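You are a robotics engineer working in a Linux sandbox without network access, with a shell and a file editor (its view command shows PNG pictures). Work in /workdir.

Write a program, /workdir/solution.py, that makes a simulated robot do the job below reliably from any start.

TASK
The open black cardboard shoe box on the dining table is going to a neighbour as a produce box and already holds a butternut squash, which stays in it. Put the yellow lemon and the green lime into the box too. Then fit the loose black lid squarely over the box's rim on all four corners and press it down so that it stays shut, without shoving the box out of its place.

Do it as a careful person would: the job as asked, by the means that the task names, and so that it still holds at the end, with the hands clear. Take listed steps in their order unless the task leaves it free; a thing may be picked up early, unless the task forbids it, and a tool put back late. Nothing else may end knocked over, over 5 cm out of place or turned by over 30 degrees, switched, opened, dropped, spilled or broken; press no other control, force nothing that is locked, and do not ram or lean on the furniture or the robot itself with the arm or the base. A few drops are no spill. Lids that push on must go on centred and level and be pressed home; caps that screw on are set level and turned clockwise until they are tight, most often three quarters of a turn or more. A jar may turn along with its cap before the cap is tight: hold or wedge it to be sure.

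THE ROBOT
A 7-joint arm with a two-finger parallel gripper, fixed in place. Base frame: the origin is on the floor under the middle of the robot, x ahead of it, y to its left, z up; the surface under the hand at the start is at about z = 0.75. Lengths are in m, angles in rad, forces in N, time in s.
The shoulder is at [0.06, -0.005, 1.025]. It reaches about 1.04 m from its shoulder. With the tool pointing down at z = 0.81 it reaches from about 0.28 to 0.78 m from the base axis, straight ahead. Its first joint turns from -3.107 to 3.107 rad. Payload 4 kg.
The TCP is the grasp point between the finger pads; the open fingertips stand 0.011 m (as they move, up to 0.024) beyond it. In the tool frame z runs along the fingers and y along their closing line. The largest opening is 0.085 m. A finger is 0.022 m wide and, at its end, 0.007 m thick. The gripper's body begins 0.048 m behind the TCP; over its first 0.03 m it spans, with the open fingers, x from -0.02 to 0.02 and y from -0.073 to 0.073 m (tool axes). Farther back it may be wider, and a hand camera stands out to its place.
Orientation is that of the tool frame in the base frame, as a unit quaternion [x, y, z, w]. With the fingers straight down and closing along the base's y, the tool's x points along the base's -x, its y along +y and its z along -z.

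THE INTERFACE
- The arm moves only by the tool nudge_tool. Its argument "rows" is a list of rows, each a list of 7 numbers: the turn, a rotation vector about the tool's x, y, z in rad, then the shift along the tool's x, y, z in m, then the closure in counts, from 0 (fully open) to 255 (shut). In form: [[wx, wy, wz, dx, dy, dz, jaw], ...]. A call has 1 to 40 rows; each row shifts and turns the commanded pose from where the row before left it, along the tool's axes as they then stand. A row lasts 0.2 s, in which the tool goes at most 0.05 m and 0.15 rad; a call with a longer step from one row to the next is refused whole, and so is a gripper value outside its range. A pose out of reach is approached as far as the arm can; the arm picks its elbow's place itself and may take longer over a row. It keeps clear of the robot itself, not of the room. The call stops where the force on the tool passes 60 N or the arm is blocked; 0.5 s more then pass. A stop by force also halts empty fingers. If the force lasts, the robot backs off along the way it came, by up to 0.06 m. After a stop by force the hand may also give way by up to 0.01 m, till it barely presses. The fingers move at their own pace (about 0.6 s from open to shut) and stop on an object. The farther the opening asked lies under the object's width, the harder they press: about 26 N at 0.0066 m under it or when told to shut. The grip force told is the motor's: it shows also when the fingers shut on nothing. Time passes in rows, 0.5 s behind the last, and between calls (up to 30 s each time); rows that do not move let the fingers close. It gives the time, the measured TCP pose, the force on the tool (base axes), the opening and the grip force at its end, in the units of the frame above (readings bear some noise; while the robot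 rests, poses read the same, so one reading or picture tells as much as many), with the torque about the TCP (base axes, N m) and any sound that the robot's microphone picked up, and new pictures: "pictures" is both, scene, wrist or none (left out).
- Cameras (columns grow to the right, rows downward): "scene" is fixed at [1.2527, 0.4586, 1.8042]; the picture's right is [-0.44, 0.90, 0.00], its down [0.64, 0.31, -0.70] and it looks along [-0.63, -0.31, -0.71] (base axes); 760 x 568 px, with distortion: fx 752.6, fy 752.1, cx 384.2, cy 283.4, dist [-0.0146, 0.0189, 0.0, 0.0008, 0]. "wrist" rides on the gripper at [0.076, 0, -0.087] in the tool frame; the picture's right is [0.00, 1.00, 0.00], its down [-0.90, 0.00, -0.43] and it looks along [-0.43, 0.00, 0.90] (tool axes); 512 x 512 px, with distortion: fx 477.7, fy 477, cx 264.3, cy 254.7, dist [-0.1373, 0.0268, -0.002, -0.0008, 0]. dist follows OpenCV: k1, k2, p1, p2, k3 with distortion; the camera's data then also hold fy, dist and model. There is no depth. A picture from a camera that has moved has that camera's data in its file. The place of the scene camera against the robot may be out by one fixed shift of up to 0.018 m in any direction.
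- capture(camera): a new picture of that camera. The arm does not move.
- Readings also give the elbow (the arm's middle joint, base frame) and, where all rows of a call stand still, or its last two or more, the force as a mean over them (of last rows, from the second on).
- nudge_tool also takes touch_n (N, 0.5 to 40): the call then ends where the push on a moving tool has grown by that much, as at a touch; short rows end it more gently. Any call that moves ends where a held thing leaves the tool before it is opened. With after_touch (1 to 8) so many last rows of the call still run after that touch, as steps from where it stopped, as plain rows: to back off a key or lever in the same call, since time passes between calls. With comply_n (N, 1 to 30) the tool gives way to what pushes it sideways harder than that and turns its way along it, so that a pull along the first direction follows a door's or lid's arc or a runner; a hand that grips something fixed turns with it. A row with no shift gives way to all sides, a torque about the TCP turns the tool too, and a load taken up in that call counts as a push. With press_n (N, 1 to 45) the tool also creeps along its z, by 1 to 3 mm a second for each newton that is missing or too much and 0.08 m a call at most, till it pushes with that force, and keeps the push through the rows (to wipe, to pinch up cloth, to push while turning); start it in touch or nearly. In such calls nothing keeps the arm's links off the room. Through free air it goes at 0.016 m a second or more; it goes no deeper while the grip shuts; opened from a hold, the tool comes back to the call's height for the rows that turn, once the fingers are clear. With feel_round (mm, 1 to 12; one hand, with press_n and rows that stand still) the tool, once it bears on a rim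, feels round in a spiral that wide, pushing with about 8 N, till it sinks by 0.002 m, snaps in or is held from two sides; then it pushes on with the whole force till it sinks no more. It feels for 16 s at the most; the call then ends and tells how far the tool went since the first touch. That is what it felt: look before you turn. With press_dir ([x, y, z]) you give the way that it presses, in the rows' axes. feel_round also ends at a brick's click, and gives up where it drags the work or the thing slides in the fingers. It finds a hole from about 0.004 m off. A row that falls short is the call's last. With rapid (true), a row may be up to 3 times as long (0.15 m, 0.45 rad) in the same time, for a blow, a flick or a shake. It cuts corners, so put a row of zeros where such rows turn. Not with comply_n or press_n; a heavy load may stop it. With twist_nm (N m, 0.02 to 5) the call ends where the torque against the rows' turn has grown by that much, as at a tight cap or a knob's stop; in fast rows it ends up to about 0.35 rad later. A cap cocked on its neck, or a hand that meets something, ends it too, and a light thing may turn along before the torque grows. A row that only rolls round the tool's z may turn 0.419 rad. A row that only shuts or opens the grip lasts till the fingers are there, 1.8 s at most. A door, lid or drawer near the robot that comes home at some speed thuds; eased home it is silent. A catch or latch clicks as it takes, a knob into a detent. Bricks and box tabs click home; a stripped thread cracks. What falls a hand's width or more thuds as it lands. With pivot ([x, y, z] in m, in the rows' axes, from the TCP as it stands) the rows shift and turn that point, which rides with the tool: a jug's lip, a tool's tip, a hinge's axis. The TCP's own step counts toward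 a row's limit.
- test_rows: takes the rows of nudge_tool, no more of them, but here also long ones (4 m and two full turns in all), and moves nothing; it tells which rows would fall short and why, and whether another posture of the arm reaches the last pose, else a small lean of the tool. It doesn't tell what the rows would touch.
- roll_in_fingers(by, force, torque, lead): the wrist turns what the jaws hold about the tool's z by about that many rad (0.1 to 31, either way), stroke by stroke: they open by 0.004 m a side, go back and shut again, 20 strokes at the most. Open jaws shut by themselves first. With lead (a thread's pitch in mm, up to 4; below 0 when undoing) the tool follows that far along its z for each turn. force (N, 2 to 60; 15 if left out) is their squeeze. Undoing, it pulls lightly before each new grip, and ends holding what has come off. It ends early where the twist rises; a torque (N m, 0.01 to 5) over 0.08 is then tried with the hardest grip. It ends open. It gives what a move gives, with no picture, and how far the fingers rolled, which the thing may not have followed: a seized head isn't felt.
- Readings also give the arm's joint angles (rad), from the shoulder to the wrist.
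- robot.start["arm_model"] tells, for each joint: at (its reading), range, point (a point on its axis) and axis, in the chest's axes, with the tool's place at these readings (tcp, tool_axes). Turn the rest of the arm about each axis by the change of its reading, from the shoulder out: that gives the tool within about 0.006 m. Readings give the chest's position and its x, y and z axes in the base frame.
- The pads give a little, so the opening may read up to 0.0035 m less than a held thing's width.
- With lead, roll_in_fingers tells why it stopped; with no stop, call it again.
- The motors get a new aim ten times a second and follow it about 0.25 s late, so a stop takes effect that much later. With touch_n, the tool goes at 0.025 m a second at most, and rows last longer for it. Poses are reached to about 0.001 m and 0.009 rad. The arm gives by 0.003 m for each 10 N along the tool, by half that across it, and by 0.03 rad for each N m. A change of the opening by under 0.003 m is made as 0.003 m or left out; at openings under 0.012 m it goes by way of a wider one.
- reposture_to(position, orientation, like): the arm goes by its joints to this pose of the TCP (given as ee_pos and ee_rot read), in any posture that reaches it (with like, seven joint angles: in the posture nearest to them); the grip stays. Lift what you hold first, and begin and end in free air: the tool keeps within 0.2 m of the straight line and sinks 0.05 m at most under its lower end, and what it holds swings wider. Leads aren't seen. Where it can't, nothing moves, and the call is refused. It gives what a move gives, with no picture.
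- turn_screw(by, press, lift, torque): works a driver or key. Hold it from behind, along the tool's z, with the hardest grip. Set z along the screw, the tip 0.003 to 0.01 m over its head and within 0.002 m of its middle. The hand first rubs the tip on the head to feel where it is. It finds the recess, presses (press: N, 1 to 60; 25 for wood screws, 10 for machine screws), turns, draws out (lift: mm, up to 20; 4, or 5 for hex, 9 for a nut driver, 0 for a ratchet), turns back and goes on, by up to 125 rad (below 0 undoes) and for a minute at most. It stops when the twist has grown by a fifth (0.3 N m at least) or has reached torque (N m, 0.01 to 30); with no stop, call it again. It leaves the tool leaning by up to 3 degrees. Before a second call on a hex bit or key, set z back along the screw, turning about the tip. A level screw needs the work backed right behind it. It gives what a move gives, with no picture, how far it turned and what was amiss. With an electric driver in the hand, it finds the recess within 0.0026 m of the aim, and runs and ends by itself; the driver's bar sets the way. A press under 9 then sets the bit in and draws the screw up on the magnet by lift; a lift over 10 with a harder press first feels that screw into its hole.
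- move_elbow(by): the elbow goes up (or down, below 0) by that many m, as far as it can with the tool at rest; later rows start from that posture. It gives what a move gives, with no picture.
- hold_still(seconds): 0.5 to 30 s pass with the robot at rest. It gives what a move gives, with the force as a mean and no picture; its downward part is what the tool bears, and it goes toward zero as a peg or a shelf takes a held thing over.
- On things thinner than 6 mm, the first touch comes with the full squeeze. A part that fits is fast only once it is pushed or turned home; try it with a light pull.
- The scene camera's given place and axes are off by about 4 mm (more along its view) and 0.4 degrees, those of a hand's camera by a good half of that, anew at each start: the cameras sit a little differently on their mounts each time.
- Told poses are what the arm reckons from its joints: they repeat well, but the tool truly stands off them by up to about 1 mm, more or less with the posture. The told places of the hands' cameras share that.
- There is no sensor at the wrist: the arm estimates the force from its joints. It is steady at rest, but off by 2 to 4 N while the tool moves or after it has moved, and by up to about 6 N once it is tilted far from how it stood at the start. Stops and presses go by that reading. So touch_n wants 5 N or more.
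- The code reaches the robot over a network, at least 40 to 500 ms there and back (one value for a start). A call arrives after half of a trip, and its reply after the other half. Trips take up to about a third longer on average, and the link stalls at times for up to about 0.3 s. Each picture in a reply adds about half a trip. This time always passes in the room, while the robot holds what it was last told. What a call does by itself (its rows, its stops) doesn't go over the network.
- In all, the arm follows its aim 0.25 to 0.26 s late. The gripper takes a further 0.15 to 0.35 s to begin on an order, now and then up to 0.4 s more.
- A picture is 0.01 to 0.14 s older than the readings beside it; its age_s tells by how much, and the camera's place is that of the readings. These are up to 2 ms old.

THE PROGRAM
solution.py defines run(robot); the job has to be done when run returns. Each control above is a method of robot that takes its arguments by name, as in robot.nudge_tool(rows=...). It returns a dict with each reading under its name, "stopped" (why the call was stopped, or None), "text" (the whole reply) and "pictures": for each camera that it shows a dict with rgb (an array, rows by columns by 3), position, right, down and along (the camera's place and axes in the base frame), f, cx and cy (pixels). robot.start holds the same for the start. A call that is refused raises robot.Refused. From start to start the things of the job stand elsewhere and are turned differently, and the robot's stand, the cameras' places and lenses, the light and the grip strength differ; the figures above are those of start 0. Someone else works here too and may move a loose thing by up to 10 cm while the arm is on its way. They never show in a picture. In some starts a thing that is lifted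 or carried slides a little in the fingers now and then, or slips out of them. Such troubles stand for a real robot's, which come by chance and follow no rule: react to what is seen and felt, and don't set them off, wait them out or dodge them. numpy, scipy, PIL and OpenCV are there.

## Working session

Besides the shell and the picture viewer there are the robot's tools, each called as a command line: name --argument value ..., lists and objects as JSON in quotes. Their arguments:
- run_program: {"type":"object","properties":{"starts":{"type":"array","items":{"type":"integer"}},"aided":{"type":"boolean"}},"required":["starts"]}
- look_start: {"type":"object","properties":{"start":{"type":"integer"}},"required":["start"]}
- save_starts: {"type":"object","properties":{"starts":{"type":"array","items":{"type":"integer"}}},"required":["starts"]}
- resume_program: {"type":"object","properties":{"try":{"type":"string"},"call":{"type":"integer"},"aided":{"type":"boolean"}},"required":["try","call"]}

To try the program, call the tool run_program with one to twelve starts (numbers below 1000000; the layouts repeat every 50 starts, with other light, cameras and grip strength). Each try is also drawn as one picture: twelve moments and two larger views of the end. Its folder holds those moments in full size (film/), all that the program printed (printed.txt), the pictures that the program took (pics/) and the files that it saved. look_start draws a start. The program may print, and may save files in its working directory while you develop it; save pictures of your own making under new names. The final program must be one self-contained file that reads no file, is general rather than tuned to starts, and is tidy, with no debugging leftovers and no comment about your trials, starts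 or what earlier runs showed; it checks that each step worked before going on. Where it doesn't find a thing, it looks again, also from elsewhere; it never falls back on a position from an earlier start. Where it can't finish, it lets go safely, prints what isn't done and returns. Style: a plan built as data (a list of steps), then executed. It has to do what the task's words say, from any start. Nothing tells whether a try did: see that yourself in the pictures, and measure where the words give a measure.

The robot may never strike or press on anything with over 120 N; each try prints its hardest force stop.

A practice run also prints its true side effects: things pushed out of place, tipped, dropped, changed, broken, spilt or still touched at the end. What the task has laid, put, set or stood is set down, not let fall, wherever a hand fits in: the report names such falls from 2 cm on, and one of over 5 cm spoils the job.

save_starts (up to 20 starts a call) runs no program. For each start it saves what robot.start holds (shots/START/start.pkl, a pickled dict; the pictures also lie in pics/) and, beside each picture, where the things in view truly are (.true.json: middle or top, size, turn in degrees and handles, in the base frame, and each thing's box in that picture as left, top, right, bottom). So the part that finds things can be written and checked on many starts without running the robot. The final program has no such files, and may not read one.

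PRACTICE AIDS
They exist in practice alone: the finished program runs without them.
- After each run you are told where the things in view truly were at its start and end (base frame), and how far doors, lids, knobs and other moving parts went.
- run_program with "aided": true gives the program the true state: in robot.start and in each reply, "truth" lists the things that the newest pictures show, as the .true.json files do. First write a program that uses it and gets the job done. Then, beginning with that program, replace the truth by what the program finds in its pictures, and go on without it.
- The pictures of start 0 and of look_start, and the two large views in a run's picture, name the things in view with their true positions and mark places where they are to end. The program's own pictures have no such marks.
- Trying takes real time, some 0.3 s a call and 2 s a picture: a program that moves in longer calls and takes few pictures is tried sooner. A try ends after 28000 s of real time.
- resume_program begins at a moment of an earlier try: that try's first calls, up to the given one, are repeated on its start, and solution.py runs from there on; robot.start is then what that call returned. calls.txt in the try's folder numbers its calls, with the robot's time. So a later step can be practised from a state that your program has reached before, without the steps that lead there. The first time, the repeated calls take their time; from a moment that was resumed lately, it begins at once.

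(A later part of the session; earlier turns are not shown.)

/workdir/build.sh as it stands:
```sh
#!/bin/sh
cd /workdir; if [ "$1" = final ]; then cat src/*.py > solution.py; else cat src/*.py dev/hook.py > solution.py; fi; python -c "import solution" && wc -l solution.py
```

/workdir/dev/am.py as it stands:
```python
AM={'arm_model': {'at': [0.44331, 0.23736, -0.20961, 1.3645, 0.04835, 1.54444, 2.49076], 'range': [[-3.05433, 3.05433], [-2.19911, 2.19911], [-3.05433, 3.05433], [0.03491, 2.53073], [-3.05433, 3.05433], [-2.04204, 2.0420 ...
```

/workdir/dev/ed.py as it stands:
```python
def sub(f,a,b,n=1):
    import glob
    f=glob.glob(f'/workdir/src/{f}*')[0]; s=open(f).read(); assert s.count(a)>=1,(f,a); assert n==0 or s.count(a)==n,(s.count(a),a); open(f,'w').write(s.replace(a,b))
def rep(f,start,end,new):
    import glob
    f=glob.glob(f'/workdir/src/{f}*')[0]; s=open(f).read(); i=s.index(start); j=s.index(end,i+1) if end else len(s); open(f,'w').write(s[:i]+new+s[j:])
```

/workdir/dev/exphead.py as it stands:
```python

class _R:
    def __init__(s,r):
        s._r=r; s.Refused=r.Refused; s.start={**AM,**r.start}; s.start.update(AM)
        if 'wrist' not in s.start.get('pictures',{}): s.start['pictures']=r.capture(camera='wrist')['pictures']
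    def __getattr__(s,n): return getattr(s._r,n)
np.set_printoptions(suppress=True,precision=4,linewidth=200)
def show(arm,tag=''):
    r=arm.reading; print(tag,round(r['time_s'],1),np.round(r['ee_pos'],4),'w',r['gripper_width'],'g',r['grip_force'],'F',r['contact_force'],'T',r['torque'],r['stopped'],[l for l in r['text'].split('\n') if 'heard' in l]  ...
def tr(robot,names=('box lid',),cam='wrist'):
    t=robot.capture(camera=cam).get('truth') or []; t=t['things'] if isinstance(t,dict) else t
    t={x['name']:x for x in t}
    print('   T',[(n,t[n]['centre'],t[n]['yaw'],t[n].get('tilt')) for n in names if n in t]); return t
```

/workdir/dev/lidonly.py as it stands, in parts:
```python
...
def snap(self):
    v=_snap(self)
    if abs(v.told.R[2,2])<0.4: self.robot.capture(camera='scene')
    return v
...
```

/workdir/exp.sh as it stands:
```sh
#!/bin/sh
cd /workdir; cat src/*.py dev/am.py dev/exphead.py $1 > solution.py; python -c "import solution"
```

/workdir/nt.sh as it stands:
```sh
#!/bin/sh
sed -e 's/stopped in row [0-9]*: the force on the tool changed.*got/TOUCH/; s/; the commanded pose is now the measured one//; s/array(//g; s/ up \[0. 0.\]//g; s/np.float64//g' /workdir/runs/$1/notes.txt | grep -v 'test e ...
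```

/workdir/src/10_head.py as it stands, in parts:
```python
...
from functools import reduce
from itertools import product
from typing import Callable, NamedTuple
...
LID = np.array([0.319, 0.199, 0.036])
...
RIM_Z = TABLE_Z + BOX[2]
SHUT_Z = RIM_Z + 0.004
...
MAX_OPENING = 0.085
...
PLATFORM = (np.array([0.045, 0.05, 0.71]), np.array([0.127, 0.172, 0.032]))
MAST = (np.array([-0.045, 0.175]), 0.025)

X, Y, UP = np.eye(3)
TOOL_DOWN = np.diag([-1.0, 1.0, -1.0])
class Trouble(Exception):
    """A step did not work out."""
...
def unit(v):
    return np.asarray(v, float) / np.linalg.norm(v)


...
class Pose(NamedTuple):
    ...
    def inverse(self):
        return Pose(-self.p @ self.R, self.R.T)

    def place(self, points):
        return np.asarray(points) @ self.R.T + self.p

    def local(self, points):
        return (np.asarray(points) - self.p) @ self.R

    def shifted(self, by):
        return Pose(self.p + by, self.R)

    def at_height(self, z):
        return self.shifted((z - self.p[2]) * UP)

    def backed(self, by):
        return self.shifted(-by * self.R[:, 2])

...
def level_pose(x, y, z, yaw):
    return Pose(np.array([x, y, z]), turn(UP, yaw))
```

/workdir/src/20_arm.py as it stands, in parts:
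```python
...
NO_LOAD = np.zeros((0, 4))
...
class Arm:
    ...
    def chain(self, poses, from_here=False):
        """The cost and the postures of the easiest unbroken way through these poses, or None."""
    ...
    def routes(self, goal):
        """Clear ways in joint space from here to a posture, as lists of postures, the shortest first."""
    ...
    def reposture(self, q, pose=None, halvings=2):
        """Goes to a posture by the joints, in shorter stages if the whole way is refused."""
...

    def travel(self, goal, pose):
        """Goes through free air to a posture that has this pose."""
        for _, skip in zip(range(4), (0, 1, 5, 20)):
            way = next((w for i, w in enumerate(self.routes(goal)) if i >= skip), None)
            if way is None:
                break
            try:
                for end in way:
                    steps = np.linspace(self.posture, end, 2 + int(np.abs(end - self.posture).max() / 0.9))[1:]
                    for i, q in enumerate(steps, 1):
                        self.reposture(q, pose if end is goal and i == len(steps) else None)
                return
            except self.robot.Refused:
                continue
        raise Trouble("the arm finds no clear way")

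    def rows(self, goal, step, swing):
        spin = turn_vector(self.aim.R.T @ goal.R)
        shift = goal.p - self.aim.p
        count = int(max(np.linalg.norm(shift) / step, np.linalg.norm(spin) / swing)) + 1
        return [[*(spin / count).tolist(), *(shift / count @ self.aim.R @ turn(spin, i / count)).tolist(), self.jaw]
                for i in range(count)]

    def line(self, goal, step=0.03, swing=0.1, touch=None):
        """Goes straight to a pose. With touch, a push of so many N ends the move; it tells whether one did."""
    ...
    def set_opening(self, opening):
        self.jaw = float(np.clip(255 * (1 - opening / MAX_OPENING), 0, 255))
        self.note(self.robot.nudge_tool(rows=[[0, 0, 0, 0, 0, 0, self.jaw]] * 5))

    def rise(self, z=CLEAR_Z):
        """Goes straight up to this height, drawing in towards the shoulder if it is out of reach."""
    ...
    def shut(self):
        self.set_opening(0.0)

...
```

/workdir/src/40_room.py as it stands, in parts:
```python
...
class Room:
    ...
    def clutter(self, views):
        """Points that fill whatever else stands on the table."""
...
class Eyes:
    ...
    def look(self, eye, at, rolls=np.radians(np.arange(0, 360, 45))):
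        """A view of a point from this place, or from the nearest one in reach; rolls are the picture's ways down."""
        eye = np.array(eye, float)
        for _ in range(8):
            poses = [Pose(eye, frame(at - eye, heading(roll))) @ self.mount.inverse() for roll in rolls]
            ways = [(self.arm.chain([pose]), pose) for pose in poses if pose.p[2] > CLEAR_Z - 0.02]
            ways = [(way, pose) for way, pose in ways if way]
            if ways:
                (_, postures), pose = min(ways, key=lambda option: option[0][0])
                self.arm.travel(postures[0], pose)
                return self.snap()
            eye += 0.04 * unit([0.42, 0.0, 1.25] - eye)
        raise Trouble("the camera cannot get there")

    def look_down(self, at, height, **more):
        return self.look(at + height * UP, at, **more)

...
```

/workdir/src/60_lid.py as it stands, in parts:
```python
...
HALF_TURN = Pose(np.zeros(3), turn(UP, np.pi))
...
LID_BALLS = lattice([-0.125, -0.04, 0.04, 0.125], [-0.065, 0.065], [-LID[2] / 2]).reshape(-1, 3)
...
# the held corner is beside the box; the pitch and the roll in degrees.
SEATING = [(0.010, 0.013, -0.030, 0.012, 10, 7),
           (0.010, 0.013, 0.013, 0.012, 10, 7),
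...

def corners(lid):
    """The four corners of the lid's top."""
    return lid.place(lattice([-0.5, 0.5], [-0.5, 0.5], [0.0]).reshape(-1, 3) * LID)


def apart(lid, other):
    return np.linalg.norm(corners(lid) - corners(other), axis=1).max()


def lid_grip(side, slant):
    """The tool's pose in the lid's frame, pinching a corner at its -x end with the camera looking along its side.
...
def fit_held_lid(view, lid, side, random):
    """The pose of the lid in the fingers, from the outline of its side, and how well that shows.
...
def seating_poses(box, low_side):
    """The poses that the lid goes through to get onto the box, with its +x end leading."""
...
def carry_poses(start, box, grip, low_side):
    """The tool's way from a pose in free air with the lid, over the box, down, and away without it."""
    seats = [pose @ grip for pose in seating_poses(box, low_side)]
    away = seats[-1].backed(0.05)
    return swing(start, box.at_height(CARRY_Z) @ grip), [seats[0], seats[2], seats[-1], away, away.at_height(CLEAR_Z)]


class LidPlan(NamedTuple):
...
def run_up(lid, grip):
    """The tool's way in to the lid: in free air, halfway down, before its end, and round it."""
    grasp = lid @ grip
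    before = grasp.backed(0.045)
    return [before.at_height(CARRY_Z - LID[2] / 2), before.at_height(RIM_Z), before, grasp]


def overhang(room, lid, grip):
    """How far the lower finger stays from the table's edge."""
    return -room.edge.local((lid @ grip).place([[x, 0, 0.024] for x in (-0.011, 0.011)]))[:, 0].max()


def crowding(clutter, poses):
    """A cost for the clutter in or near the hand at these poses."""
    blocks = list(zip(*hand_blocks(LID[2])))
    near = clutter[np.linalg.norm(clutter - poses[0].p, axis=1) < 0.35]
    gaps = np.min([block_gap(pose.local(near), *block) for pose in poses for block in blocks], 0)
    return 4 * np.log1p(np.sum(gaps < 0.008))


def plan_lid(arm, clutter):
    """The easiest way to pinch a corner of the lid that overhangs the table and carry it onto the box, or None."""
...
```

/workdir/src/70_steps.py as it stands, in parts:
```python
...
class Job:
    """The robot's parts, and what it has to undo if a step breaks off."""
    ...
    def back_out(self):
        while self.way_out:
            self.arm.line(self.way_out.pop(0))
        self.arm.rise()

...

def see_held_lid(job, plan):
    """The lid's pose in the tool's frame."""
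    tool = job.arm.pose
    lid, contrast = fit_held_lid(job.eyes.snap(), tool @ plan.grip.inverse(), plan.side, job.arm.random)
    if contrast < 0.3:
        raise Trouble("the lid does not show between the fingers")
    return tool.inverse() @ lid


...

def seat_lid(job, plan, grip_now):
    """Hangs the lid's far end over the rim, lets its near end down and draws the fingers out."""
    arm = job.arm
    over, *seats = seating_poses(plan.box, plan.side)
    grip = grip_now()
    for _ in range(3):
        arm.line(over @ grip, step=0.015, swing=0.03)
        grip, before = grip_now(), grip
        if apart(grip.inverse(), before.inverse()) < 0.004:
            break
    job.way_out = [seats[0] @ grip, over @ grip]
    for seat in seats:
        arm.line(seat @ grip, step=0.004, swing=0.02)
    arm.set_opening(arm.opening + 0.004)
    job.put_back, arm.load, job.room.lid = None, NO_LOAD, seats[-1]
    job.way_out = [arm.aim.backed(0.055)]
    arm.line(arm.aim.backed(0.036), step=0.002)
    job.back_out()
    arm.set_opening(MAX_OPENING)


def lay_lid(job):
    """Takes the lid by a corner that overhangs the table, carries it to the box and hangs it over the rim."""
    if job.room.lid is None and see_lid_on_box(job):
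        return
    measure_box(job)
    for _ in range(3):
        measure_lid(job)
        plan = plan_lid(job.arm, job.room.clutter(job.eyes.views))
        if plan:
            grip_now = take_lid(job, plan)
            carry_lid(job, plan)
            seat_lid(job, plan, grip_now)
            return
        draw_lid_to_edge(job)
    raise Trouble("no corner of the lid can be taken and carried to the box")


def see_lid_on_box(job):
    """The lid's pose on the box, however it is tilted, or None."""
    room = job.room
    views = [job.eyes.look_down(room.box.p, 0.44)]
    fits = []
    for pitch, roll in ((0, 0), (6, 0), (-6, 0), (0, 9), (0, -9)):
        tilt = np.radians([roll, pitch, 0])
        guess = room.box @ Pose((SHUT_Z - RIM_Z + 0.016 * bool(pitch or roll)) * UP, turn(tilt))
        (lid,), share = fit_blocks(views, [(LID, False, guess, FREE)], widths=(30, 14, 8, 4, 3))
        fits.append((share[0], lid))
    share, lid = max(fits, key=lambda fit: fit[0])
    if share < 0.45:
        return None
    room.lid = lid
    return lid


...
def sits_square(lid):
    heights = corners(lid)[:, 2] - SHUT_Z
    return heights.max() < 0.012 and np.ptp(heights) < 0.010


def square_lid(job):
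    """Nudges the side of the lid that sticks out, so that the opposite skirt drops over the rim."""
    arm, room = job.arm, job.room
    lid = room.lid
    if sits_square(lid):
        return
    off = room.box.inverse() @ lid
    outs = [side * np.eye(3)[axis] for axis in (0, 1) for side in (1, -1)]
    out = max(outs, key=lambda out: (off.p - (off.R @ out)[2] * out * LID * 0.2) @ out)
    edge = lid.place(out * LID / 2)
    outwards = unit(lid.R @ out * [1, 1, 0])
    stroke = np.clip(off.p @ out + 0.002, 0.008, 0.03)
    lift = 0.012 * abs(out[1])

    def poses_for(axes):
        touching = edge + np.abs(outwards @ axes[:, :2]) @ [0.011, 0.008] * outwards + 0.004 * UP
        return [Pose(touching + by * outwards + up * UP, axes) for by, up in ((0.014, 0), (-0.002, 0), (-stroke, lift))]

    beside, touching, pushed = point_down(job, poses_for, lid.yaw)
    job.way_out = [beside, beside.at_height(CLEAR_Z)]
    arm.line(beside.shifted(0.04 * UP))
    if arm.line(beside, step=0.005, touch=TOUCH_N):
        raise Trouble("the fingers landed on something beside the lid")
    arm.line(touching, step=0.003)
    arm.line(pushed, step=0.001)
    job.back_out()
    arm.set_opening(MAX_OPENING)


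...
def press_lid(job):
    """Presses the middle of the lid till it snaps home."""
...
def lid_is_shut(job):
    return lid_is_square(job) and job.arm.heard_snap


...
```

View /workdir/v/a.png

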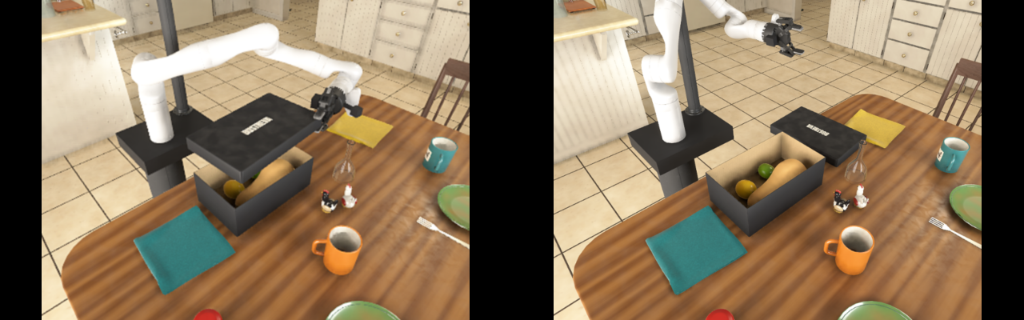

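```bash
cd /workdir; cat > /tmp/p.py <<'E'
import sys; sys.path.insert(0,'dev')
from ed import *
sub('10','from itertools import product','from itertools import islice, product')
sub('10','MAST = (np.array([-0.045, 0.175]), 0.025)\n','MAST = (np.array([-0.045, 0.175]), 0.025)\nOPEN_AIR = np.array([0.42, 0.0, 1.25])\n')
sub('40','unit([0.42, 0.0, 1.25] - eye)','unit(OPEN_AIR - eye)')
rep('20','    def travel(self','    def rows(self','''    def follow(self, way, pose):
        """Goes along a route that ends at this pose; tells whether the robot took all of it."""
        try:
            for end in way:
                steps = np.linspace(self.posture, end, 2 + int(np.abs(end - self.posture).max() / 0.9))[1:]
                for i, q in enumerate(steps, 1):
                    self.reposture(q, pose if end is way[-1] and i == len(steps) else None)
        except self.robot.Refused:
            return False
        return True

    def travel(self, goal, pose):
        """Goes through free air to a posture that has this pose, edging towards open air while no route is taken."""
        for skip in (0, 1, 0, 5, 0, 20, 0):
            way = next(islice(self.routes(goal), skip, None), None)
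            if way and self.follow(way, pose):
                return
            if skip:
                self.line(self.aim.shifted(0.4 * (OPEN_AIR - self.aim.p)))
        raise Trouble("the arm finds no clear way")

    def step_to(self, q, pose):
        """Goes to a pose close by, in this posture if the robot takes it."""
        if not self.follow([q], pose):
            self.line(pose, step=0.02, swing=0.06)

''')
rep('60','SEATING = [','\n\ndef corners','''SEATING = [(0.010, 0.015, -0.030, 0.012, 10, 7),
           (0.010, 0.015, 0.013, 0.012, 10, 7),
           (0.008, -0.011, 0.013, 0.005, 10, 7),
           (0.008, -0.011, 0.013, 0.005, 10, -1),
           (0.000, -0.002, 0.030, 0.001, 9.5, 0)]
''')
rep('60','def crowding(',None,'''def plan_lid(arm):
    """The easiest way to pinch a corner of the lid that overhangs the table and carry it onto the box, or None.

    The hand should end up between the box and the table's edge, not low over the things farther in.
    """
    room, plans = arm.room, []
    for box, lid, side, slant in product([room.box, room.box @ HALF_TURN], [room.lid, room.lid @ HALF_TURN], (1, -1),
                                         np.radians([-15, -10, -5, 0, 5, 10])):
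        grip = lid_grip(side, slant)
        if overhang(room, lid, grip) < 0.008:
            continue
        way_in = run_up(lid, grip)
        lifted = way_in[-1].at_height(way_in[0].p[2])
        carry, landing = carry_poses(lifted, box, grip, side)
        way = arm.chain(way_in + [way_in[-1].at_height(RIM_Z), lifted] + carry + landing)
        if way:
            farther_in = (box.R @ grip.p) @ room.edge.R[:, 0] > 0
            plans.append(LidPlan(way[0] + 20 * abs(slant) + 25 * farther_in, lid, box, grip, side, way[1][0]))
    return min(plans, key=lambda plan: plan.cost, default=None)
''')
rep('70','def see_held_lid(','def lay_lid(','''class HeldLid:
    """Keeps track of how the fingers hold the lid, from the moment that they have shut on it."""

    def __init__(self, job, plan):
        self.job, self.plan, self.grip = job, plan, plan.grip
        self.at_first = self.see() or plan.grip.inverse()

    def see(self):
        """The lid's pose in the tool's frame, or None if it does not show clearly."""
        arm = self.job.arm
        if not arm.holding:
            raise Trouble("the lid has slipped out")
        lid, contrast = fit_held_lid(self.job.eyes.snap(), arm.pose @ self.plan.grip.inverse(), self.plan.side,
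                                     arm.random)
        return arm.pose.inverse() @ lid if contrast > 0.42 else None

    def has_slid(self):
        """Looks at the lid and corrects the grip; tells whether it had to."""
        seen = self.see()
        grip = self.plan.grip @ self.at_first @ seen.inverse() if seen else self.grip
        slid = apart(grip.inverse(), self.grip.inverse()) > 0.004
        if slid:
            self.grip = grip
        return slid


def take_lid(job, plan):
    """Pinches the lid's corner and lifts it."""
    arm = job.arm
    above, _, before, grasp = run_up(plan.lid, plan.grip)
    arm.travel(plan.posture, above)
    job.way_out = [above]
    arm.line(before)
    lid, contrast = fit_held_lid(job.eyes.snap(), plan.lid, plan.side, arm.random)
    if contrast < 0.35 or apart(lid, plan.lid) > 0.012:
        raise Trouble("the lid is no longer where it was")
    job.way_out = [before, above]
    arm.line(grasp, step=0.01)
    arm.shut()
    if abs(arm.opening - LID[2]) > 0.004:
        arm.set_opening(MAX_OPENING)
        raise Trouble("the fingers missed the lid")
    held = HeldLid(job, plan)

    def put_back():
        job.back_out()
        while job.trail:
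            arm.step_to(*job.trail.pop())
        held.has_slid()
        arm.line(plan.lid @ held.grip, step=0.01)
        arm.set_opening(MAX_OPENING)
        job.way_out = [arm.aim.backed(0.045)]

    job.put_back, job.way_out, job.trail = put_back, [], []
    arm.load = np.column_stack([plan.grip.local(LID_BALLS), np.full(len(LID_BALLS), 0.03)])
    job.room.lid = None
    arm.line(grasp.at_height(grasp.p[2] + 0.02), step=0.005)
    arm.line(grasp.at_height(above.p[2]), step=0.02)
    job.trail.append((arm.posture, arm.aim))
    return held


def carry_lid(job, plan):
    """Swings the lid round till it is over the box."""
    arm = job.arm
    carry, landing = carry_poses(arm.aim, plan.box, plan.grip, plan.side)
    for ahead in (landing, landing, landing[:3]):
        way = arm.chain(carry + ahead, from_here=True)
        if way:
            break
    else:
        raise Trouble("the arm finds no way to the box with the lid")
    for posture, pose in zip(way[1], carry):
        arm.step_to(posture, pose)
        job.trail.append((posture, pose))


def seat_lid(job, plan, held):
    """Hangs the lid's far end over the rim, lets its near end down and draws the fingers out."""
    arm = job.arm
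    over, hung, *seats = seating_poses(plan.box, plan.side)
    held.has_slid()
    for stage, step in ((over, 0.012), (hung, 0.004)):
        for _ in range(3):
            arm.line(stage @ held.grip, step=step, swing=0.02)
            if not held.has_slid():
                break
        job.way_out.insert(0, arm.aim)
    for seat in seats:
        arm.line(seat @ held.grip, step=0.004, swing=0.02)
    arm.set_opening(arm.opening + 0.004)
    job.put_back, arm.load, job.room.lid = None, NO_LOAD, seats[-1]
    job.way_out = [arm.aim.backed(0.055)]
    arm.line(arm.aim.backed(0.036), step=0.002)
    job.back_out()
    arm.set_opening(MAX_OPENING)


''')
sub('70','plan = plan_lid(job.arm, job.room.clutter(job.eyes.views))','plan = plan_lid(job.arm)')
sub('70','grip_now = take_lid(job, plan)','held = take_lid(job, plan)')
sub('70','seat_lid(job, plan, grip_now)','seat_lid(job, plan, held)')
sub('70','    views = [job.eyes.look_down(room.box.p, 0.44)]\n    fits = []','    views = [job.eyes.look(room.box.place([end, 0, 0.44]), room.box.p) for end in (-0.1, 0.1)]\n    fits = []')
E
python /tmp/p.py; cat > /tmp/e1.py <<'E'
def run(robot):
    robot=_R(robot); job=Job(robot); arm=job.arm; room=job.room
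    import pickle
    d=pickle.load(open('/workdir/runs/027_start51/log.pkl','rb')); job.eyes.camera.gains=d['gains']; job.eyes.camera.error=d['error']
    N=('box lid','shoe box')
    room.box=level_pose(0.4988,0.0594,RIM_Z,np.radians(90.1))
    for i in range(4):
        l=see_lid_on_box(job); tr(robot,N)
        print(np.round(l.place(-0.018*UP),4),round(np.degrees(l.yaw),1),np.round(np.degrees(l.R[:2,2]),1),np.round((corners(l)[:,2]-SHUT_Z)*1000))
        if sits_square(l): break
        square_lid(job)
    press_lid(job); print(lid_is_shut(job))
E
./exp.sh /tmp/e1.py
```

```text
(no output)
```

resume_program --try "027_start51" --call 162 --aided true

```text
start 51: the program ran to its end; ended at 332 s after 55 calls; force stops 0; side effects: none; picture: runs/030_start51/film.png
truly, at the start (base frame, m): lemon middle [0.703, -0.193, 0.778], turned -80.0 degrees; shoe box middle [0.5, 0.06, 0.808], turned -90.0 degrees; lime middle [0.794, -0.095, 0.773], turned -145.0 degrees; butternut squash middle [0.535, 0.058, 0.804], turned -90.0 degrees; napkin middle [0.52, -0.221, 0.752], its own corners [[0.63, -0.129, 0.751], [0.623, -0.128, 0.752], [0.625, -0.136, 0.753], [0.627, -0.139, 0.754]], 26% lying open
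truly, at the end (base frame, m): shoe box middle [0.501, 0.059, 0.808], turned -90.0 degrees; box lid middle [0.501, 0.059, 0.853], turned -90.0 degrees
truly, parts that move: dial turns from 0 (shut) to 355 (open) degrees: 0 at the start, 0 to 0 on the way, 0 at the end
   T [('box lid', [0.5, 0.065, 0.867], -90.0, 6), ('shoe box', [0.5, 0.06, 0.808], -90.0, 0)]
[0.4982 0.065  0.8687] 89.8 [-0.2  6.4] [35. 34. -1. -2.]
   T [('box lid', [0.5, 0.059, 0.853], -90.0, 0), ('shoe box', [0.5, 0.06, 0.808], -90.0, 0)]
[0.4979 0.0596 0.8548] 90.2 [0.4 0.1] [2. 4. 2. 3.]
True
```

```bash
cd /workdir; cat > /tmp/e1.py <<'E'
SEATING = [(0.010, 0.013, -0.030, 0.012, 10, 7),
           (0.010, 0.013, 0.013, 0.012, 10, 7),
           (0.008, -0.004, 0.013, 0.005, 10, 7),
           (0.008, -0.004, 0.013, 0.005, 10, -1),
           (0.000, 0.001, 0.030, 0.001, 9.5, 0)]
def run(robot):
    robot=_R(robot); job=Job(robot); arm=job.arm; room=job.room; arm.jaw=255.0
    import pickle
    d=pickle.load(open('/workdir/runs/027_start51/log.pkl','rb')); job.eyes.camera.gains=d['gains']; job.eyes.camera.error=d['error']
    N=('box lid','shoe box')
    room.box=box=level_pose(0.4988,0.0594,RIM_Z,np.radians(90.1))
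    over,*seats=seating_poses(box,-1); grip=over.inverse()@arm.pose
    for s in seats: arm.line(s@grip,step=0.004,swing=0.02)
    arm.set_opening(arm.opening+0.004); arm.line(arm.aim.backed(0.036), step=0.002); arm.line(arm.aim.backed(0.02)); arm.rise(); arm.set_opening(MAX_OPENING)
    for i in range(5):
        l=see_lid_on_box(job); tr(robot,N)
        print(np.round(l.place(-0.018*UP),4),round(np.degrees(l.yaw),1),np.round(np.degrees(l.R[:2,2]),1),np.round((corners(l)[:,2]-SHUT_Z)*1000))
        if sits_square(l): break
        square_lid(job)
    press_lid(job); print(lid_is_shut(job))
E
./exp.sh /tmp/e1.py
```

```text
(no output)
```

resume_program --try "027_start51" --call 143 --aided true

```text
start 51: the program ran to its end; ended at 321 s after 59 calls; force stops 0; side effects: none; picture: runs/031_start51/film.png
truly, at the start (base frame, m): lemon middle [0.703, -0.193, 0.778], turned -80.0 degrees; shoe box middle [0.5, 0.06, 0.808], turned -90.0 degrees; lime middle [0.794, -0.095, 0.773], turned -145.0 degrees; butternut squash middle [0.535, 0.058, 0.804], turned -90.0 degrees; napkin middle [0.52, -0.221, 0.752], its own corners [[0.63, -0.129, 0.751], [0.623, -0.128, 0.752], [0.625, -0.136, 0.753], [0.627, -0.139, 0.754]], 26% lying open
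truly, at the end (base frame, m): shoe box middle [0.501, 0.059, 0.808], turned -90.0 degrees; box lid middle [0.501, 0.059, 0.853], turned -90.0 degrees
truly, parts that move: dial turns from 0 (shut) to 355 (open) degrees: 0 at the start, 0 to 0 on the way, 0 at the end
   T [('box lid', [0.5, 0.065, 0.867], -90.0, 6), ('shoe box', [0.5, 0.06, 0.808], -90.0, 0)]
[0.4981 0.0654 0.8684] 89.6 [-0.2  6.4] [35. 34. -1. -2.]
   T [('box lid', [0.5, 0.059, 0.853], -90.0, 0), ('shoe box', [0.5, 0.06, 0.808], -90.0, 0)]
[0.4978 0.0598 0.8545] 90.1 [-0. -0.] [2. 2. 3. 3.]
True
```

```bash
cd /workdir; sed -i 's/    for s in seats: arm.line(s@grip,step=0.004,swing=0.02)/    for s in seats: arm.line(s.shifted(0.012*X)@grip,step=0.004,swing=0.02)/' /tmp/e1.py; ./exp.sh /tmp/e1.py
```

```text
(no output)
```

resume_program --try "027_start51" --call 143 --aided true

```text
start 51: the program ran to its end; ended at 382 s after 103 calls; force stops 0; side effects: none; picture: runs/032_start51/film.png
truly, at the start (base frame, m): lemon middle [0.703, -0.193, 0.778], turned -80.0 degrees; shoe box middle [0.5, 0.06, 0.808], turned -90.0 degrees; lime middle [0.794, -0.095, 0.773], turned -145.0 degrees; butternut squash middle [0.535, 0.058, 0.804], turned -90.0 degrees; napkin middle [0.52, -0.221, 0.752], its own corners [[0.63, -0.129, 0.751], [0.623, -0.128, 0.752], [0.625, -0.136, 0.753], [0.627, -0.139, 0.754]], 26% lying open
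truly, at the end (base frame, m): shoe box middle [0.486, 0.059, 0.808], turned -91.0 degrees; box lid middle [0.486, 0.059, 0.853], turned -91.0 degrees
truly, parts that move: dial turns from 0 (shut) to 355 (open) degrees: 0 at the start, 0 to 0 on the way, 0 at the end
   T [('box lid', [0.507, 0.069, 0.883], -91.0, 12), ('shoe box', [0.5, 0.06, 0.808], -90.0, 0)]
[0.5048 0.0695 0.8828] 89.2 [8.9 6.2] [33. 64. -3. 28.]
   T [('box lid', [0.51, 0.058, 0.867], -90.0, 10), ('shoe box', [0.5, 0.059, 0.808], -90.0, 0)]
[0.5057 0.059  0.869 ] 90.1 [6.4 0.4] [ 7. 29.  5. 27.]
   T [('box lid', [0.497, 0.059, 0.867], -91.0, 10), ('shoe box', [0.493, 0.059, 0.808], -91.0, 0)]
[0.4944 0.0596 0.8676] 89.5 [8.1 0.2] [ 2. 30.  1. 29.]
   T [('box lid', [0.485, 0.06, 0.853], -91.0, 0), ('shoe box', [0.485, 0.06, 0.808], -91.0, 0)]
[0.4833 0.0599 0.8539] 88.9 [1.1 0.1] [ 0.  4. -0.  3.]
True
```

```bash
cd /workdir; python - <<'E'
import sys; sys.path.insert(0,'dev')
from ed import *
sub('70','''    out = max(outs, key=lambda out: (off.p - (off.R @ out)[2] * out * LID * 0.2) @ out)''','''    out = max(outs, key=lambda out: off.p @ out - (off.R @ (out * LID))[2])''')
sub('70','"""Nudges the side of the lid that sticks out, so that','"""Nudges the side of the lid that hangs low and sticks out, so that')
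E
./build.sh
```

```text
1787 solution.py
```

run_program --starts '[101,117,184,223,349,1002,2006,5012,10027,123433,500038,999944]'

```text
start 101: the program ran to its end; ended at 341 s after 202 calls; force stops 0; side effects: none; picture: runs/033_start101/film.png
truly, at the start (base frame, m): lemon middle [0.703, -0.193, 0.778], turned -80.0 degrees; shoe box middle [0.5, 0.06, 0.808], turned -90.0 degrees; lime middle [0.794, -0.095, 0.773], turned -145.0 degrees; butternut squash middle [0.535, 0.058, 0.804], turned -90.0 degrees; napkin middle [0.52, -0.221, 0.752], its own corners [[0.63, -0.129, 0.751], [0.623, -0.128, 0.752], [0.625, -0.136, 0.753], [0.627, -0.139, 0.754]], 26% lying open; hen shaker middle [0.7, 0.17, 0.784], turned -80.0 degrees
truly, at the end (base frame, m): shoe box middle [0.499, 0.049, 0.808], turned -88.0 degrees; box lid middle [0.499, 0.049, 0.853], turned -88.0 degrees
truly, parts that move: dial turns from 0 (shut) to 355 (open) degrees: 0 at the start, 0 to 0 on the way, 0 at the end
The lemon and the lime are in the box, and its lid is shut.

start 117: the program ran to its end; ended at 342 s after 209 calls; force stops 0; side effects: none; picture: runs/033_start117/film.png
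truly, at the start (base frame, m): lemon middle [0.867, -0.125, 0.778], turned 112.0 degrees; shoe box middle [0.55, 0.06, 0.808], turned -90.0 degrees; lime middle [0.701, -0.065, 0.773], turned -153.0 degrees; box lid middle [0.45, 0.39, 0.768], turned 180.0 degrees
truly, at the end (base frame, m): shoe box middle [0.551, 0.057, 0.808], turned -90.0 degrees; box lid middle [0.551, 0.057, 0.852], turned -90.0 degrees
truly, parts that move: dial turns from 0 (shut) to 355 (open) degrees: 0 at the start, 0 to 0 on the way, 0 at the end
The lemon and the lime are in the box, and its lid is shut.

start 184: the program ran to its end; ended at 387 s after 214 calls; force stops 0; side effects: none; picture: runs/033_start184/film.png
truly, at the start (base frame, m): lemon middle [0.781, -0.281, 0.778], turned -75.0 degrees; shoe box middle [0.45, -0.09, 0.808], turned -90.0 degrees; lime middle [0.766, 0.018, 0.773], turned -83.0 degrees; butternut squash middle [0.485, -0.092, 0.804], turned -90.0 degrees; napkin middle [0.47, -0.371, 0.752], its own corners [[0.579, -0.279, 0.751], [0.573, -0.278, 0.752], [0.574, -0.286, 0.753], [0.577, -0.289, 0.754]], 26% lying open; hen shaker middle [0.65, 0.02, 0.784], turned -80.0 degrees
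truly, at the end (base frame, m): shoe box middle [0.45, -0.097, 0.808], turned -90.0 degrees; box lid middle [0.45, -0.097, 0.852], turned -90.0 degrees
truly, parts that move: dial turns from 0 (shut) to 355 (open) degrees: 0 at the start, 0 to 0 on the way, 0 at the end
The lemon and the lime are in the box, and its lid is shut.

start 223: the program ran to its end; ended at 352 s after 215 calls; force stops 0; side effects: none; picture: runs/033_start223/film.png
truly, at the start (base frame, m): lemon middle [0.717, -0.197, 0.778], turned 14.0 degrees; shoe box middle [0.45, 0.01, 0.808], turned -90.0 degrees; lime middle [0.808, 0.131, 0.773], turned 63.0 degrees; napkin middle [0.47, -0.271, 0.752], its own corners [[0.58, -0.179, 0.751], [0.573, -0.178, 0.752], [0.575, -0.186, 0.753], [0.577, -0.189, 0.754]], 26% lying open; butternut squash middle [0.485, 0.008, 0.804], turned -90.0 degrees
truly, at the end (base frame, m): shoe box middle [0.451, 0.007, 0.808], turned -90.0 degrees; box lid middle [0.451, 0.006, 0.853], turned -90.0 degrees
truly, parts that move: dial turns from 0 (shut) to 355 (open) degrees: 0 at the start, 0 to 0 on the way, 0 at the end
The lemon and the lime are in the box, and its lid is shut.

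start 349: the program ran to its end; ended at 383 s after 206 calls; force stops 0; side effects: none; picture: runs/033_start349/film.png
truly, at the start (base frame, m): lemon middle [0.673, -0.071, 0.778], turned 36.0 degrees; shoe box middle [0.45, 0.11, 0.808], turned -90.0 degrees; lime middle [0.778, 0.247, 0.773], turned 140.0 degrees; butternut squash middle [0.485, 0.108, 0.804], turned -90.0 degrees; hen shaker middle [0.65, 0.22, 0.784], turned -80.0 degrees; napkin middle [0.47, -0.171, 0.752], its own corners [[0.58, -0.079, 0.751], [0.573, -0.078, 0.752], [0.575, -0.086, 0.753], [0.577, -0.089, 0.754]], 26% lying open; hen shaker middle [0.68, 0.28, 0.784], turned -120.0 degrees; bud vase middle [0.6, 0.37, 0.825], turned 180.0 degrees; mug middle [0.768, 0.089, 0.798], turned -140.0 degrees
truly, at the end (base frame, m): shoe box middle [0.451, 0.109, 0.808], turned -90.0 degrees; box lid middle [0.451, 0.109, 0.853], turned -90.0 degrees
truly, parts that move: dial turns from 0 (shut) to 355 (open) degrees: 0 at the start, 0 to 0 on the way, 0 at the end
The lemon and the lime are in the box, and its lid is shut.

start 1002: the program ran to its end; ended at 345 s after 201 calls; force stops 0; side effects: none; picture: runs/033_start1002/film.png
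truly, at the start (base frame, m): lemon middle [0.718, 0.089, 0.778], turned 41.0 degrees; shoe box middle [0.55, 0.16, 0.808], turned -90.0 degrees; lime middle [0.824, 0.016, 0.773], turned 16.0 degrees; butternut squash middle [0.585, 0.158, 0.804], turned -90.0 degrees; box lid middle [0.45, 0.49, 0.768], turned 180.0 degrees
truly, at the end (base frame, m): shoe box middle [0.551, 0.159, 0.808], turned -90.0 degrees; box lid middle [0.551, 0.159, 0.852], turned -90.0 degrees
truly, parts that move: dial turns from 0 (shut) to 355 (open) degrees: 0 at the start, 0 to 0 on the way, 0 at the end
The lemon and the lime are in the box, and its lid is shut.

start 2006: the program ran to its end; ended at 327 s after 199 calls; force stops 0; side effects: none; picture: runs/033_start2006/film.png
truly, at the start (base frame, m): lemon middle [0.81, -0.103, 0.778], turned -115.0 degrees; shoe box middle [0.55, 0.06, 0.808], turned -90.0 degrees; lime middle [0.751, 0.077, 0.773], turned 90.0 degrees; box lid middle [0.45, 0.39, 0.768], turned -180.0 degrees; butternut squash middle [0.585, 0.059, 0.804], turned -90.0 degrees
truly, at the end (base frame, m): shoe box middle [0.547, 0.041, 0.808], turned -87.0 degrees; box lid middle [0.547, 0.04, 0.853], turned -87.0 degrees
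truly, parts that move: dial turns from 0 (shut) to 355 (open) degrees: 0 at the start, 0 to 0 on the way, 0 at the end
The lemon and the lime are in the box, and its lid is shut.

start 5012: the program ran to its end; ended at 375 s after 201 calls; force stops 0; side effects: none; picture: runs/033_start5012/film.png
truly, at the start (base frame, m): lemon middle [0.737, -0.021, 0.778], turned -110.0 degrees; shoe box middle [0.55, 0.06, 0.808], turned -90.0 degrees; lime middle [0.843, -0.134, 0.773], turned 61.0 degrees; butternut squash middle [0.585, 0.058, 0.804], turned -90.0 degrees; box lid middle [0.45, 0.39, 0.768], turned 180.0 degrees; bud vase middle [0.7, 0.32, 0.825], turned 180.0 degrees; hen shaker middle [0.75, 0.17, 0.784], turned -80.0 degrees; hen shaker middle [0.78, 0.23, 0.784], turned -120.0 degrees
truly, at the end (base frame, m): shoe box middle [0.55, 0.052, 0.808], turned -89.0 degrees; box lid middle [0.55, 0.051, 0.853], turned -89.0 degrees
truly, parts that move: dial turns from 0 (shut) to 355 (open) degrees: 0 at the start, 0 to 0 on the way, 0 at the end
The lemon and the lime are in the box, and its lid is shut.

start 10027: the program ran to its end; ended at 365 s after 207 calls; force stops 0; side effects: none; picture: runs/033_start10027/film.png
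truly, at the start (base frame, m): lemon middle [0.834, -0.101, 0.778], turned 40.0 degrees; shoe box middle [0.5, 0.11, 0.808], turned -90.0 degrees; lime middle [0.672, 0.114, 0.773], turned 116.0 degrees; butternut squash middle [0.535, 0.108, 0.804], turned -90.0 degrees; bud vase middle [0.65, 0.37, 0.825], turned 180.0 degrees; hen shaker middle [0.7, 0.22, 0.784], turned -80.0 degrees; box lid middle [0.4, 0.44, 0.768], turned 180.0 degrees; hen shaker middle [0.73, 0.28, 0.784], turned -120.0 degrees
truly, at the end (base frame, m): shoe box middle [0.501, 0.109, 0.808], turned -90.0 degrees; box lid middle [0.501, 0.109, 0.853], turned -90.0 degrees
truly, parts that move: dial turns from 0 (shut) to 355 (open) degrees: 0 at the start, 0 to 0 on the way, 0 at the end
The lemon and the lime are in the box, and its lid is shut.

start 123433: the program ran to its end; ended at 376 s after 203 calls; force stops 0; side effects: none; picture: runs/033_start123433/film.png
truly, at the start (base frame, m): lemon middle [0.835, -0.061, 0.778], turned -92.0 degrees; shoe box middle [0.5, 0.11, 0.808], turned -90.0 degrees; lime middle [0.659, 0.043, 0.773], turned 86.0 degrees; napkin middle [0.52, -0.171, 0.752], its own corners [[0.63, -0.079, 0.751], [0.623, -0.078, 0.752], [0.625, -0.086, 0.753], [0.627, -0.089, 0.754]], 26% lying open; butternut squash middle [0.535, 0.108, 0.804], turned -90.0 degrees
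truly, at the end (base frame, m): shoe box middle [0.501, 0.108, 0.808], turned -90.0 degrees; box lid middle [0.501, 0.108, 0.852], turned -90.0 degrees
truly, parts that move: dial turns from 0 (shut) to 355 (open) degrees: 0 at the start, 0 to 0 on the way, 0 at the end
The lemon and the lime are in the box, and its lid is shut.

start 500038: the program ran to its end; ended at 341 s after 206 calls; force stops 0; side effects: none; picture: runs/033_start500038/film.png
truly, at the start (base frame, m): lemon middle [0.841, -0.104, 0.778], turned 14.0 degrees; shoe box middle [0.55, 0.16, 0.808], turned -90.0 degrees; lime middle [0.729, 0.171, 0.773], turned -125.0 degrees; butternut squash middle [0.585, 0.158, 0.804], turned -90.0 degrees
truly, at the end (base frame, m): shoe box middle [0.545, 0.137, 0.808], turned -86.0 degrees; box lid middle [0.545, 0.137, 0.852], turned -86.0 degrees
truly, parts that move: dial turns from 0 (shut) to 355 (open) degrees: 0 at the start, 0 to 0 on the way, 0 at the end
The lemon and the lime are in the box, and its lid is shut.

start 999944: the program ran to its end; ended at 337 s after 206 calls; force stops 0; side effects: none; picture: runs/033_start999944/film.png
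truly, at the start (base frame, m): lemon middle [0.834, -0.133, 0.778], turned -166.0 degrees; shoe box middle [0.55, 0.11, 0.808], turned -90.0 degrees; lime middle [0.726, 0.041, 0.773], turned -67.0 degrees; butternut squash middle [0.585, 0.108, 0.804], turned -90.0 degrees
truly, at the end (base frame, m): shoe box middle [0.551, 0.109, 0.808], turned -90.0 degrees; box lid middle [0.551, 0.109, 0.852], turned -90.0 degrees
truly, parts that move: dial turns from 0 (shut) to 355 (open) degrees: 0 at the start, 0 to 0 on the way, 0 at the end
The lemon and the lime are in the box, and its lid is shut.
```

```bash
cd /workdir; for s in 101 2006 500038 5012 184 1002 349; do echo "--- $s"; ./nt.sh 033_start$s 150 | sed -n '/plan_lid/,$p' | grep -v '==\|rss\|nudge'; done; cat runs/033_*/printed.txt | sort | uniq -c
```

```text
--- 101
113 plan_lid ((18.0), 1, [1., 0., 0.]), '[0.4012 0.3903 0.786 ] yaw 0.0', '[0.5012 0.0593 0.866 ] yaw 90.0')
120 fit_held_lid (0.65, [-2.4, -1.3]))
124 fit_held_lid (0.62, [-1.9, -1.8]))
138 fit_held_lid (0.76, [-20.2,  -1. ]))
141 fit_held_lid (0.73, [-21.4,  -2.7]))
144 fit_held_lid (0.63, [-21.3,  -2.4]))
166 see_lid_on_box ('[0.4981 0.0559 0.8866] yaw 92.0 up [-0.6  6.3]', [35., 34., -0., -2.]))
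186 see_lid_on_box ('[0.4989 0.0495 0.8725] yaw 91.8 up [-0.1  0.3]', [4., 3., 2., 2.]))
202 see_lid_on_box ('[0.4995 0.0494 0.8726] yaw 91.7 up [-0.7  0.5]', [5., 3., 2., 0.]))
--- 2006
111 plan_lid ((13.3), 1, [1., 0., 0.]), '[0.4527 0.3923 0.786 ] yaw -0.2', '[0.5518 0.0601 0.866 ] yaw 89.9')
118 fit_held_lid (0.69, [-0.9,  2.7]))
122 fit_held_lid (0.67, [0.9, 2.9]))
136 fit_held_lid (0.75, [-19. ,  -0.2]))
139 fit_held_lid (0.75, [-19.9,  -0.3]))
142 fit_held_lid (0.68, [-19.2,  -0.4]))
163 see_lid_on_box ('[0.5459 0.0495 0.8848] yaw 93.5 up [-0.2  6.7]', [33., 34., -4., -3.]))
183 see_lid_on_box ('[0.5463 0.0424 0.8707] yaw 93.2 up [-0.   0.5]', [ 2.,  2., -1., -1.]))
199 see_lid_on_box ('[0.5467 0.0425 0.8701] yaw 93.1 up [0.  0.5]', [ 1.,  2., -1., -1.]))
--- 500038
114 plan_lid ((12.3), 1, [1.  , 0.09, 0.  ]), '[0.4496 0.4896 0.786 ] yaw 0.1', '[0.5501 0.1589 0.866 ] yaw 90.0')
121 fit_held_lid (0.69, [-0.9, -1.1]))
125 fit_held_lid (0.66, [-0.9,  1.3]))
139 fit_held_lid (0.74, [-0.9,  0.1]))
142 fit_held_lid (0.71, [-0.4, -0.7]))
145 fit_held_lid (0.72, [-1.1, -0.7]))
148 fit_held_lid (0.66, [-0.7,  0.6]))
170 see_lid_on_box ('[0.543  0.1446 0.885 ] yaw 94.1 up [-0.3  6.3]', [32., 33., -3., -2.]))
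189 see_lid_on_box ('[0.5432 0.1362 0.8705] yaw 94.0 up [0.2 0.3]', [ 1.,  2., -0.,  0.]))
206 see_lid_on_box ('[0.5444 0.1369 0.8694] yaw 94.0 up [0.1 0.2]', [-0.,  0., -1., -1.]))
--- 5012
112 plan_lid ((13.0), 1, [1., 0., 0.]), '[0.4516 0.3911 0.786 ] yaw -0.1', '[0.5516 0.0593 0.866 ] yaw 89.9')
119 fit_held_lid (0.64, [-1.8,  1.3]))
123 fit_held_lid (0.63, [0.2, 1.2]))
137 fit_held_lid (0.74, [-17.1,  -1.7]))
140 fit_held_lid (0.7, [-17. ,  -2.5]))
143 fit_held_lid (0.67, [-16.6,  -1.2]))
165 see_lid_on_box ('[0.5475 0.0602 0.8853] yaw 91.8 up [0.2 6.5]', [33., 34., -3., -2.]))
185 see_lid_on_box ('[0.5479 0.0526 0.8711] yaw 91.6 up [0.3 0.3]', [ 1.,  3., -0.,  1.]))
201 see_lid_on_box ('[0.5487 0.0524 0.8711] yaw 91.6 up [0.3 0.3]', [ 1.,  2., -0.,  1.]))
--- 184
126 plan_lid ((35.6), 1, [ 0.97, -0.26,  0.  ]), '[0.3494 0.2384 0.786 ] yaw -0.0', '[ 0.449  -0.0918  0.866 ] yaw 90.0')
133 fit_held_lid (0.61, [-0.9, -2.9]))
137 fit_held_lid (0.6, [-0.2, -2.3]))
151 fit_held_lid (0.75, [ 1.8, -0.9]))
154 fit_held_lid (0.73, [ 1.7, -0.3]))
157 fit_held_lid (0.64, [ 1.6, -1.2]))
178 see_lid_on_box ('[ 0.4492 -0.0859  0.8855] yaw 90.0 up [0.1 6.2]', [33., 33., -2., -2.]))
198 see_lid_on_box ('[ 0.4492 -0.0985  0.8722] yaw 90.1 up [0.6 0.2]', [2., 4., 1., 3.]))
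214 see_lid_on_box ('[ 0.4493 -0.0985  0.871 ] yaw 90.1 up [-1.1  0.1]', [ 3., -0.,  3., -1.]))
--- 1002
112 plan_lid ((11.5), 1, [1., 0., 0.]), '[0.4503 0.4885 0.786 ] yaw -0.0', '[0.5499 0.1578 0.866 ] yaw 90.0')
119 fit_held_lid (0.65, [-1.7, -1.3]))
123 fit_held_lid (0.64, [-0.8,  0.2]))
137 fit_held_lid (0.69, [ 2.7, -2. ]))
140 fit_held_lid (0.66, [ 2.4, -1.8]))
143 fit_held_lid (0.56, [ 2.8, -2.4]))
165 see_lid_on_box ('[0.55   0.1645 0.886 ] yaw 90.2 up [-0.1  6.6]', [35., 34., -2., -2.]))
184 see_lid_on_box ('[0.5497 0.1573 0.8722] yaw 90.0 up [-0.5  0.5]', [4., 3., 2., 0.]))
201 see_lid_on_box ('[0.5503 0.1575 0.8707] yaw 90.1 up [-0.3  0.4]', [ 2.,  1.,  0., -1.]))
--- 349
113 plan_lid ((23.9), 1, [1.  , 0.09, 0.  ]), '[0.3505 0.4405 0.786 ] yaw -0.1', '[0.45   0.1103 0.866 ] yaw 89.9')
120 fit_held_lid (0.65, [-1.7, -2.7]))
124 fit_held_lid (0.63, [-1.6, -2.9]))
138 fit_held_lid (0.78, [-3. , -0.4]))
141 fit_held_lid (0.75, [-2.9, -1.5]))
144 fit_held_lid (0.68, [-2.7, -1. ]))
164 reposture_to REFUSED it found no way there; nothing moved [-0.84 -0.01 -0.36  1.58  2.52 -1.52 -1.9 ] [-1.46 -0.25 -0.98  1.45  2.51 -1.65 -1.96] 
166 reposture_to REFUSED it found no way there; nothing moved [-1.1  -0.13 -0.63  1.52  2.52 -1.58 -1.93] [-1.46 -0.25 -0.98  1.45  2.51 -1.65 -1.96] 
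167 reposture_to REFUSED it found no way there; nothing moved [-1.1  -0.13 -0.63  1.52  2.52 -1.58 -1.93] [-1.28 -0.19 -0.8   1.48  2.51 -1.61 -1.95] 
170 see_lid_on_box ('[0.451  0.1199 0.8864] yaw 90.0 up [-0.2  6.3]', [34., 34., -1., -1.]))
189 see_lid_on_box ('[0.4515 0.1108 0.8727] yaw 90.0 up [-0.2  0.2]', [4., 3., 3., 2.]))
206 see_lid_on_box ('[0.4523 0.1104 0.8729] yaw 90.0 up [-0.5  0.2]', [4., 2., 3., 2.]))
     12 The lemon and the lime are in the box, and its lid is shut.
```

```bash
cd /workdir; sed -n '146,170p' runs/033_start500038/calls.txt | tr '\n' ';'; cat > /tmp/e1.py <<'E'
def run(robot):
    robot=_R(robot); job=Job(robot); arm=job.arm; arm.jaw=255.0
    N=('box lid','shoe box')
    show(arm); tr(robot,N)
    arm.set_opening(arm.opening+0.004); show(arm); tr(robot,N)
    for i in range(6):
        arm.line(arm.aim.backed(0.006), step=0.002); show(arm); tr(robot,N)
E
./exp.sh /tmp/e1.py
```

```text
146 252.2 s test_rows;147 255.0 s nudge_tool;148 255.1 s capture;149 255.8 s test_rows;150 257.2 s nudge_tool;151 257.3 s test_rows;152 259.5 s nudge_tool;153 259.6 s test_rows;154 261.4 s nudge_tool;155 263.4 s nudge_tool;156 263.5 s test_rows;157 267.7 s nudge_tool;158 267.8 s test_rows;159 268.6 s nudge_tool;160 268.7 s test_rows;161 270.1 s nudge_tool;162 272.3 s nudge_tool;163 275.6 s reposture_to;164 278.4 s reposture_to;165 281.4 s reposture_to;166 284.3 s reposture_to;167 284.4 s capture;168 287.4 s reposture_to;169 290.1 s reposture_to;170 290.2 s capture;
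```

resume_program --try "033_start500038" --call 154 --aided true

```text
start 500038: the program ran to its end; ended at 273 s after 22 calls; force stops 0; side effects: shoe box/cap is still touched; picture: runs/034_start500038/film.png
truly, at the start (base frame, m): lemon middle [0.841, -0.104, 0.778], turned 14.0 degrees; shoe box middle [0.55, 0.16, 0.808], turned -90.0 degrees; lime middle [0.729, 0.171, 0.773], turned -125.0 degrees; butternut squash middle [0.585, 0.158, 0.804], turned -90.0 degrees
truly, at the end (base frame, m): lemon middle [0.51, 0.083, 0.782], turned 177.0 degrees; shoe box middle [0.549, 0.152, 0.808], turned -89.0 degrees; box lid middle [0.549, 0.157, 0.878], turned -88.0 degrees; napkin middle [0.57, -0.121, 0.752], its own corners [[0.68, -0.029, 0.751], [0.673, -0.028, 0.752], [0.675, -0.036, 0.753], [0.677, -0.039, 0.754]], 26% lying open; butternut squash middle [0.584, 0.152, 0.804], turned -89.0 degrees; dial middle [0.8, -0.2, 0.798], turned to 0.0 degrees (shut 0.0, open 355.0); kitchen timer middle [0.8, -0.2, 0.767], turned 150.0 degrees; hen shaker middle [0.75, 0.27, 0.784], turned -80.0 degrees
truly, parts that move: dial turns from 0 (shut) to 355 (open) degrees: 0 at the start, 0 to 0 on the way, 0 at the end
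 261.4 [0.4586 0.0125 0.905 ] w 0.0357 g 25.2 F [0.0, -0.4, 4.9] T [-0.77, 0.06, -0.12] None 
   T [('box lid', [0.55, 0.165, 0.881], -90.0, 9), ('shoe box', [0.55, 0.16, 0.808], -90.0, 0)]
 263.6 [0.4586 0.0127 0.905 ] w 0.0399 g 0.0 F [-0.6, -1.2, 4.5] T [-0.64, 0.04, -0.09] None 
   T [('box lid', [0.55, 0.165, 0.877], -90.0, 9), ('shoe box', [0.55, 0.16, 0.808], -90.0, 0)]
 265.1 [0.4592 0.0072 0.9058] w 0.0399 g 0.0 F [-1.2, -0.8, 4.6] T [-0.73, 0.03, -0.22] None 
   T [('box lid', [0.551, 0.165, 0.877], -89.0, 10), ('shoe box', [0.55, 0.16, 0.808], -90.0, 0)]
 266.6 [0.4593 0.001  0.9068] w 0.0399 g 0.5 F [-0.4, 0.2, 4.4] T [-0.68, -0.01, -0.08] None 
   T [('box lid', [0.551, 0.165, 0.877], -89.0, 10), ('shoe box', [0.55, 0.16, 0.808], -90.0, 0)]
 268.1 [ 0.46   -0.0047  0.908 ] w 0.0399 g 0.2 F [-0.5, -0.2, 3.5] T [-0.57, 0.03, -0.13] None 
   T [('box lid', [0.551, 0.165, 0.877], -89.0, 10), ('shoe box', [0.55, 0.16, 0.808], -90.0, 0)]
 269.6 [ 0.4602 -0.0103  0.9088] w 0.0399 g 0.0 F [0.6, 1.0, 3.3] T [-0.47, 0.11, 0.03] None 
   T [('box lid', [0.551, 0.165, 0.877], -89.0, 10), ('shoe box', [0.55, 0.16, 0.808], -90.0, 0)]
 271.0 [ 0.4611 -0.0144  0.9097] w 0.0395 g 0.1 F [0.2, 3.8, 3.2] T [-0.4, 0.09, -0.04] None 
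   T [('box lid', [0.55, 0.162, 0.877], -89.0, 10), ('shoe box', [0.55, 0.157, 0.808], -89.0, 0)]
 272.5 [ 0.4617 -0.0203  0.9107] w 0.0399 g 0.2 F [-0.3, 2.6, 3.5] T [-0.44, 0.06, -0.18] None 
   T [('box lid', [0.549, 0.157, 0.878], -88.0, 10), ('shoe box', [0.549, 0.152, 0.808], -89.0, 0)]
```

```bash
cd /workdir; python - <<'E'
import cv2,glob,numpy as np
W=sorted(glob.glob('runs/034_start500038/pics/*wrist.png'))[-8:]
ims=[cv2.resize(np.clip(cv2.imread(f)[190:490,110:410]*1.8,0,255).astype(np.uint8),(450,450),interpolation=cv2.INTER_CUBIC) for f in [W[0],W[1],W[3],W[5],W[6],W[7]]]
cv2.imwrite('v/a.png',np.vstack([np.hstack(ims[:3]),np.hstack(ims[3:])]))
E
```

```text
(no output)
```

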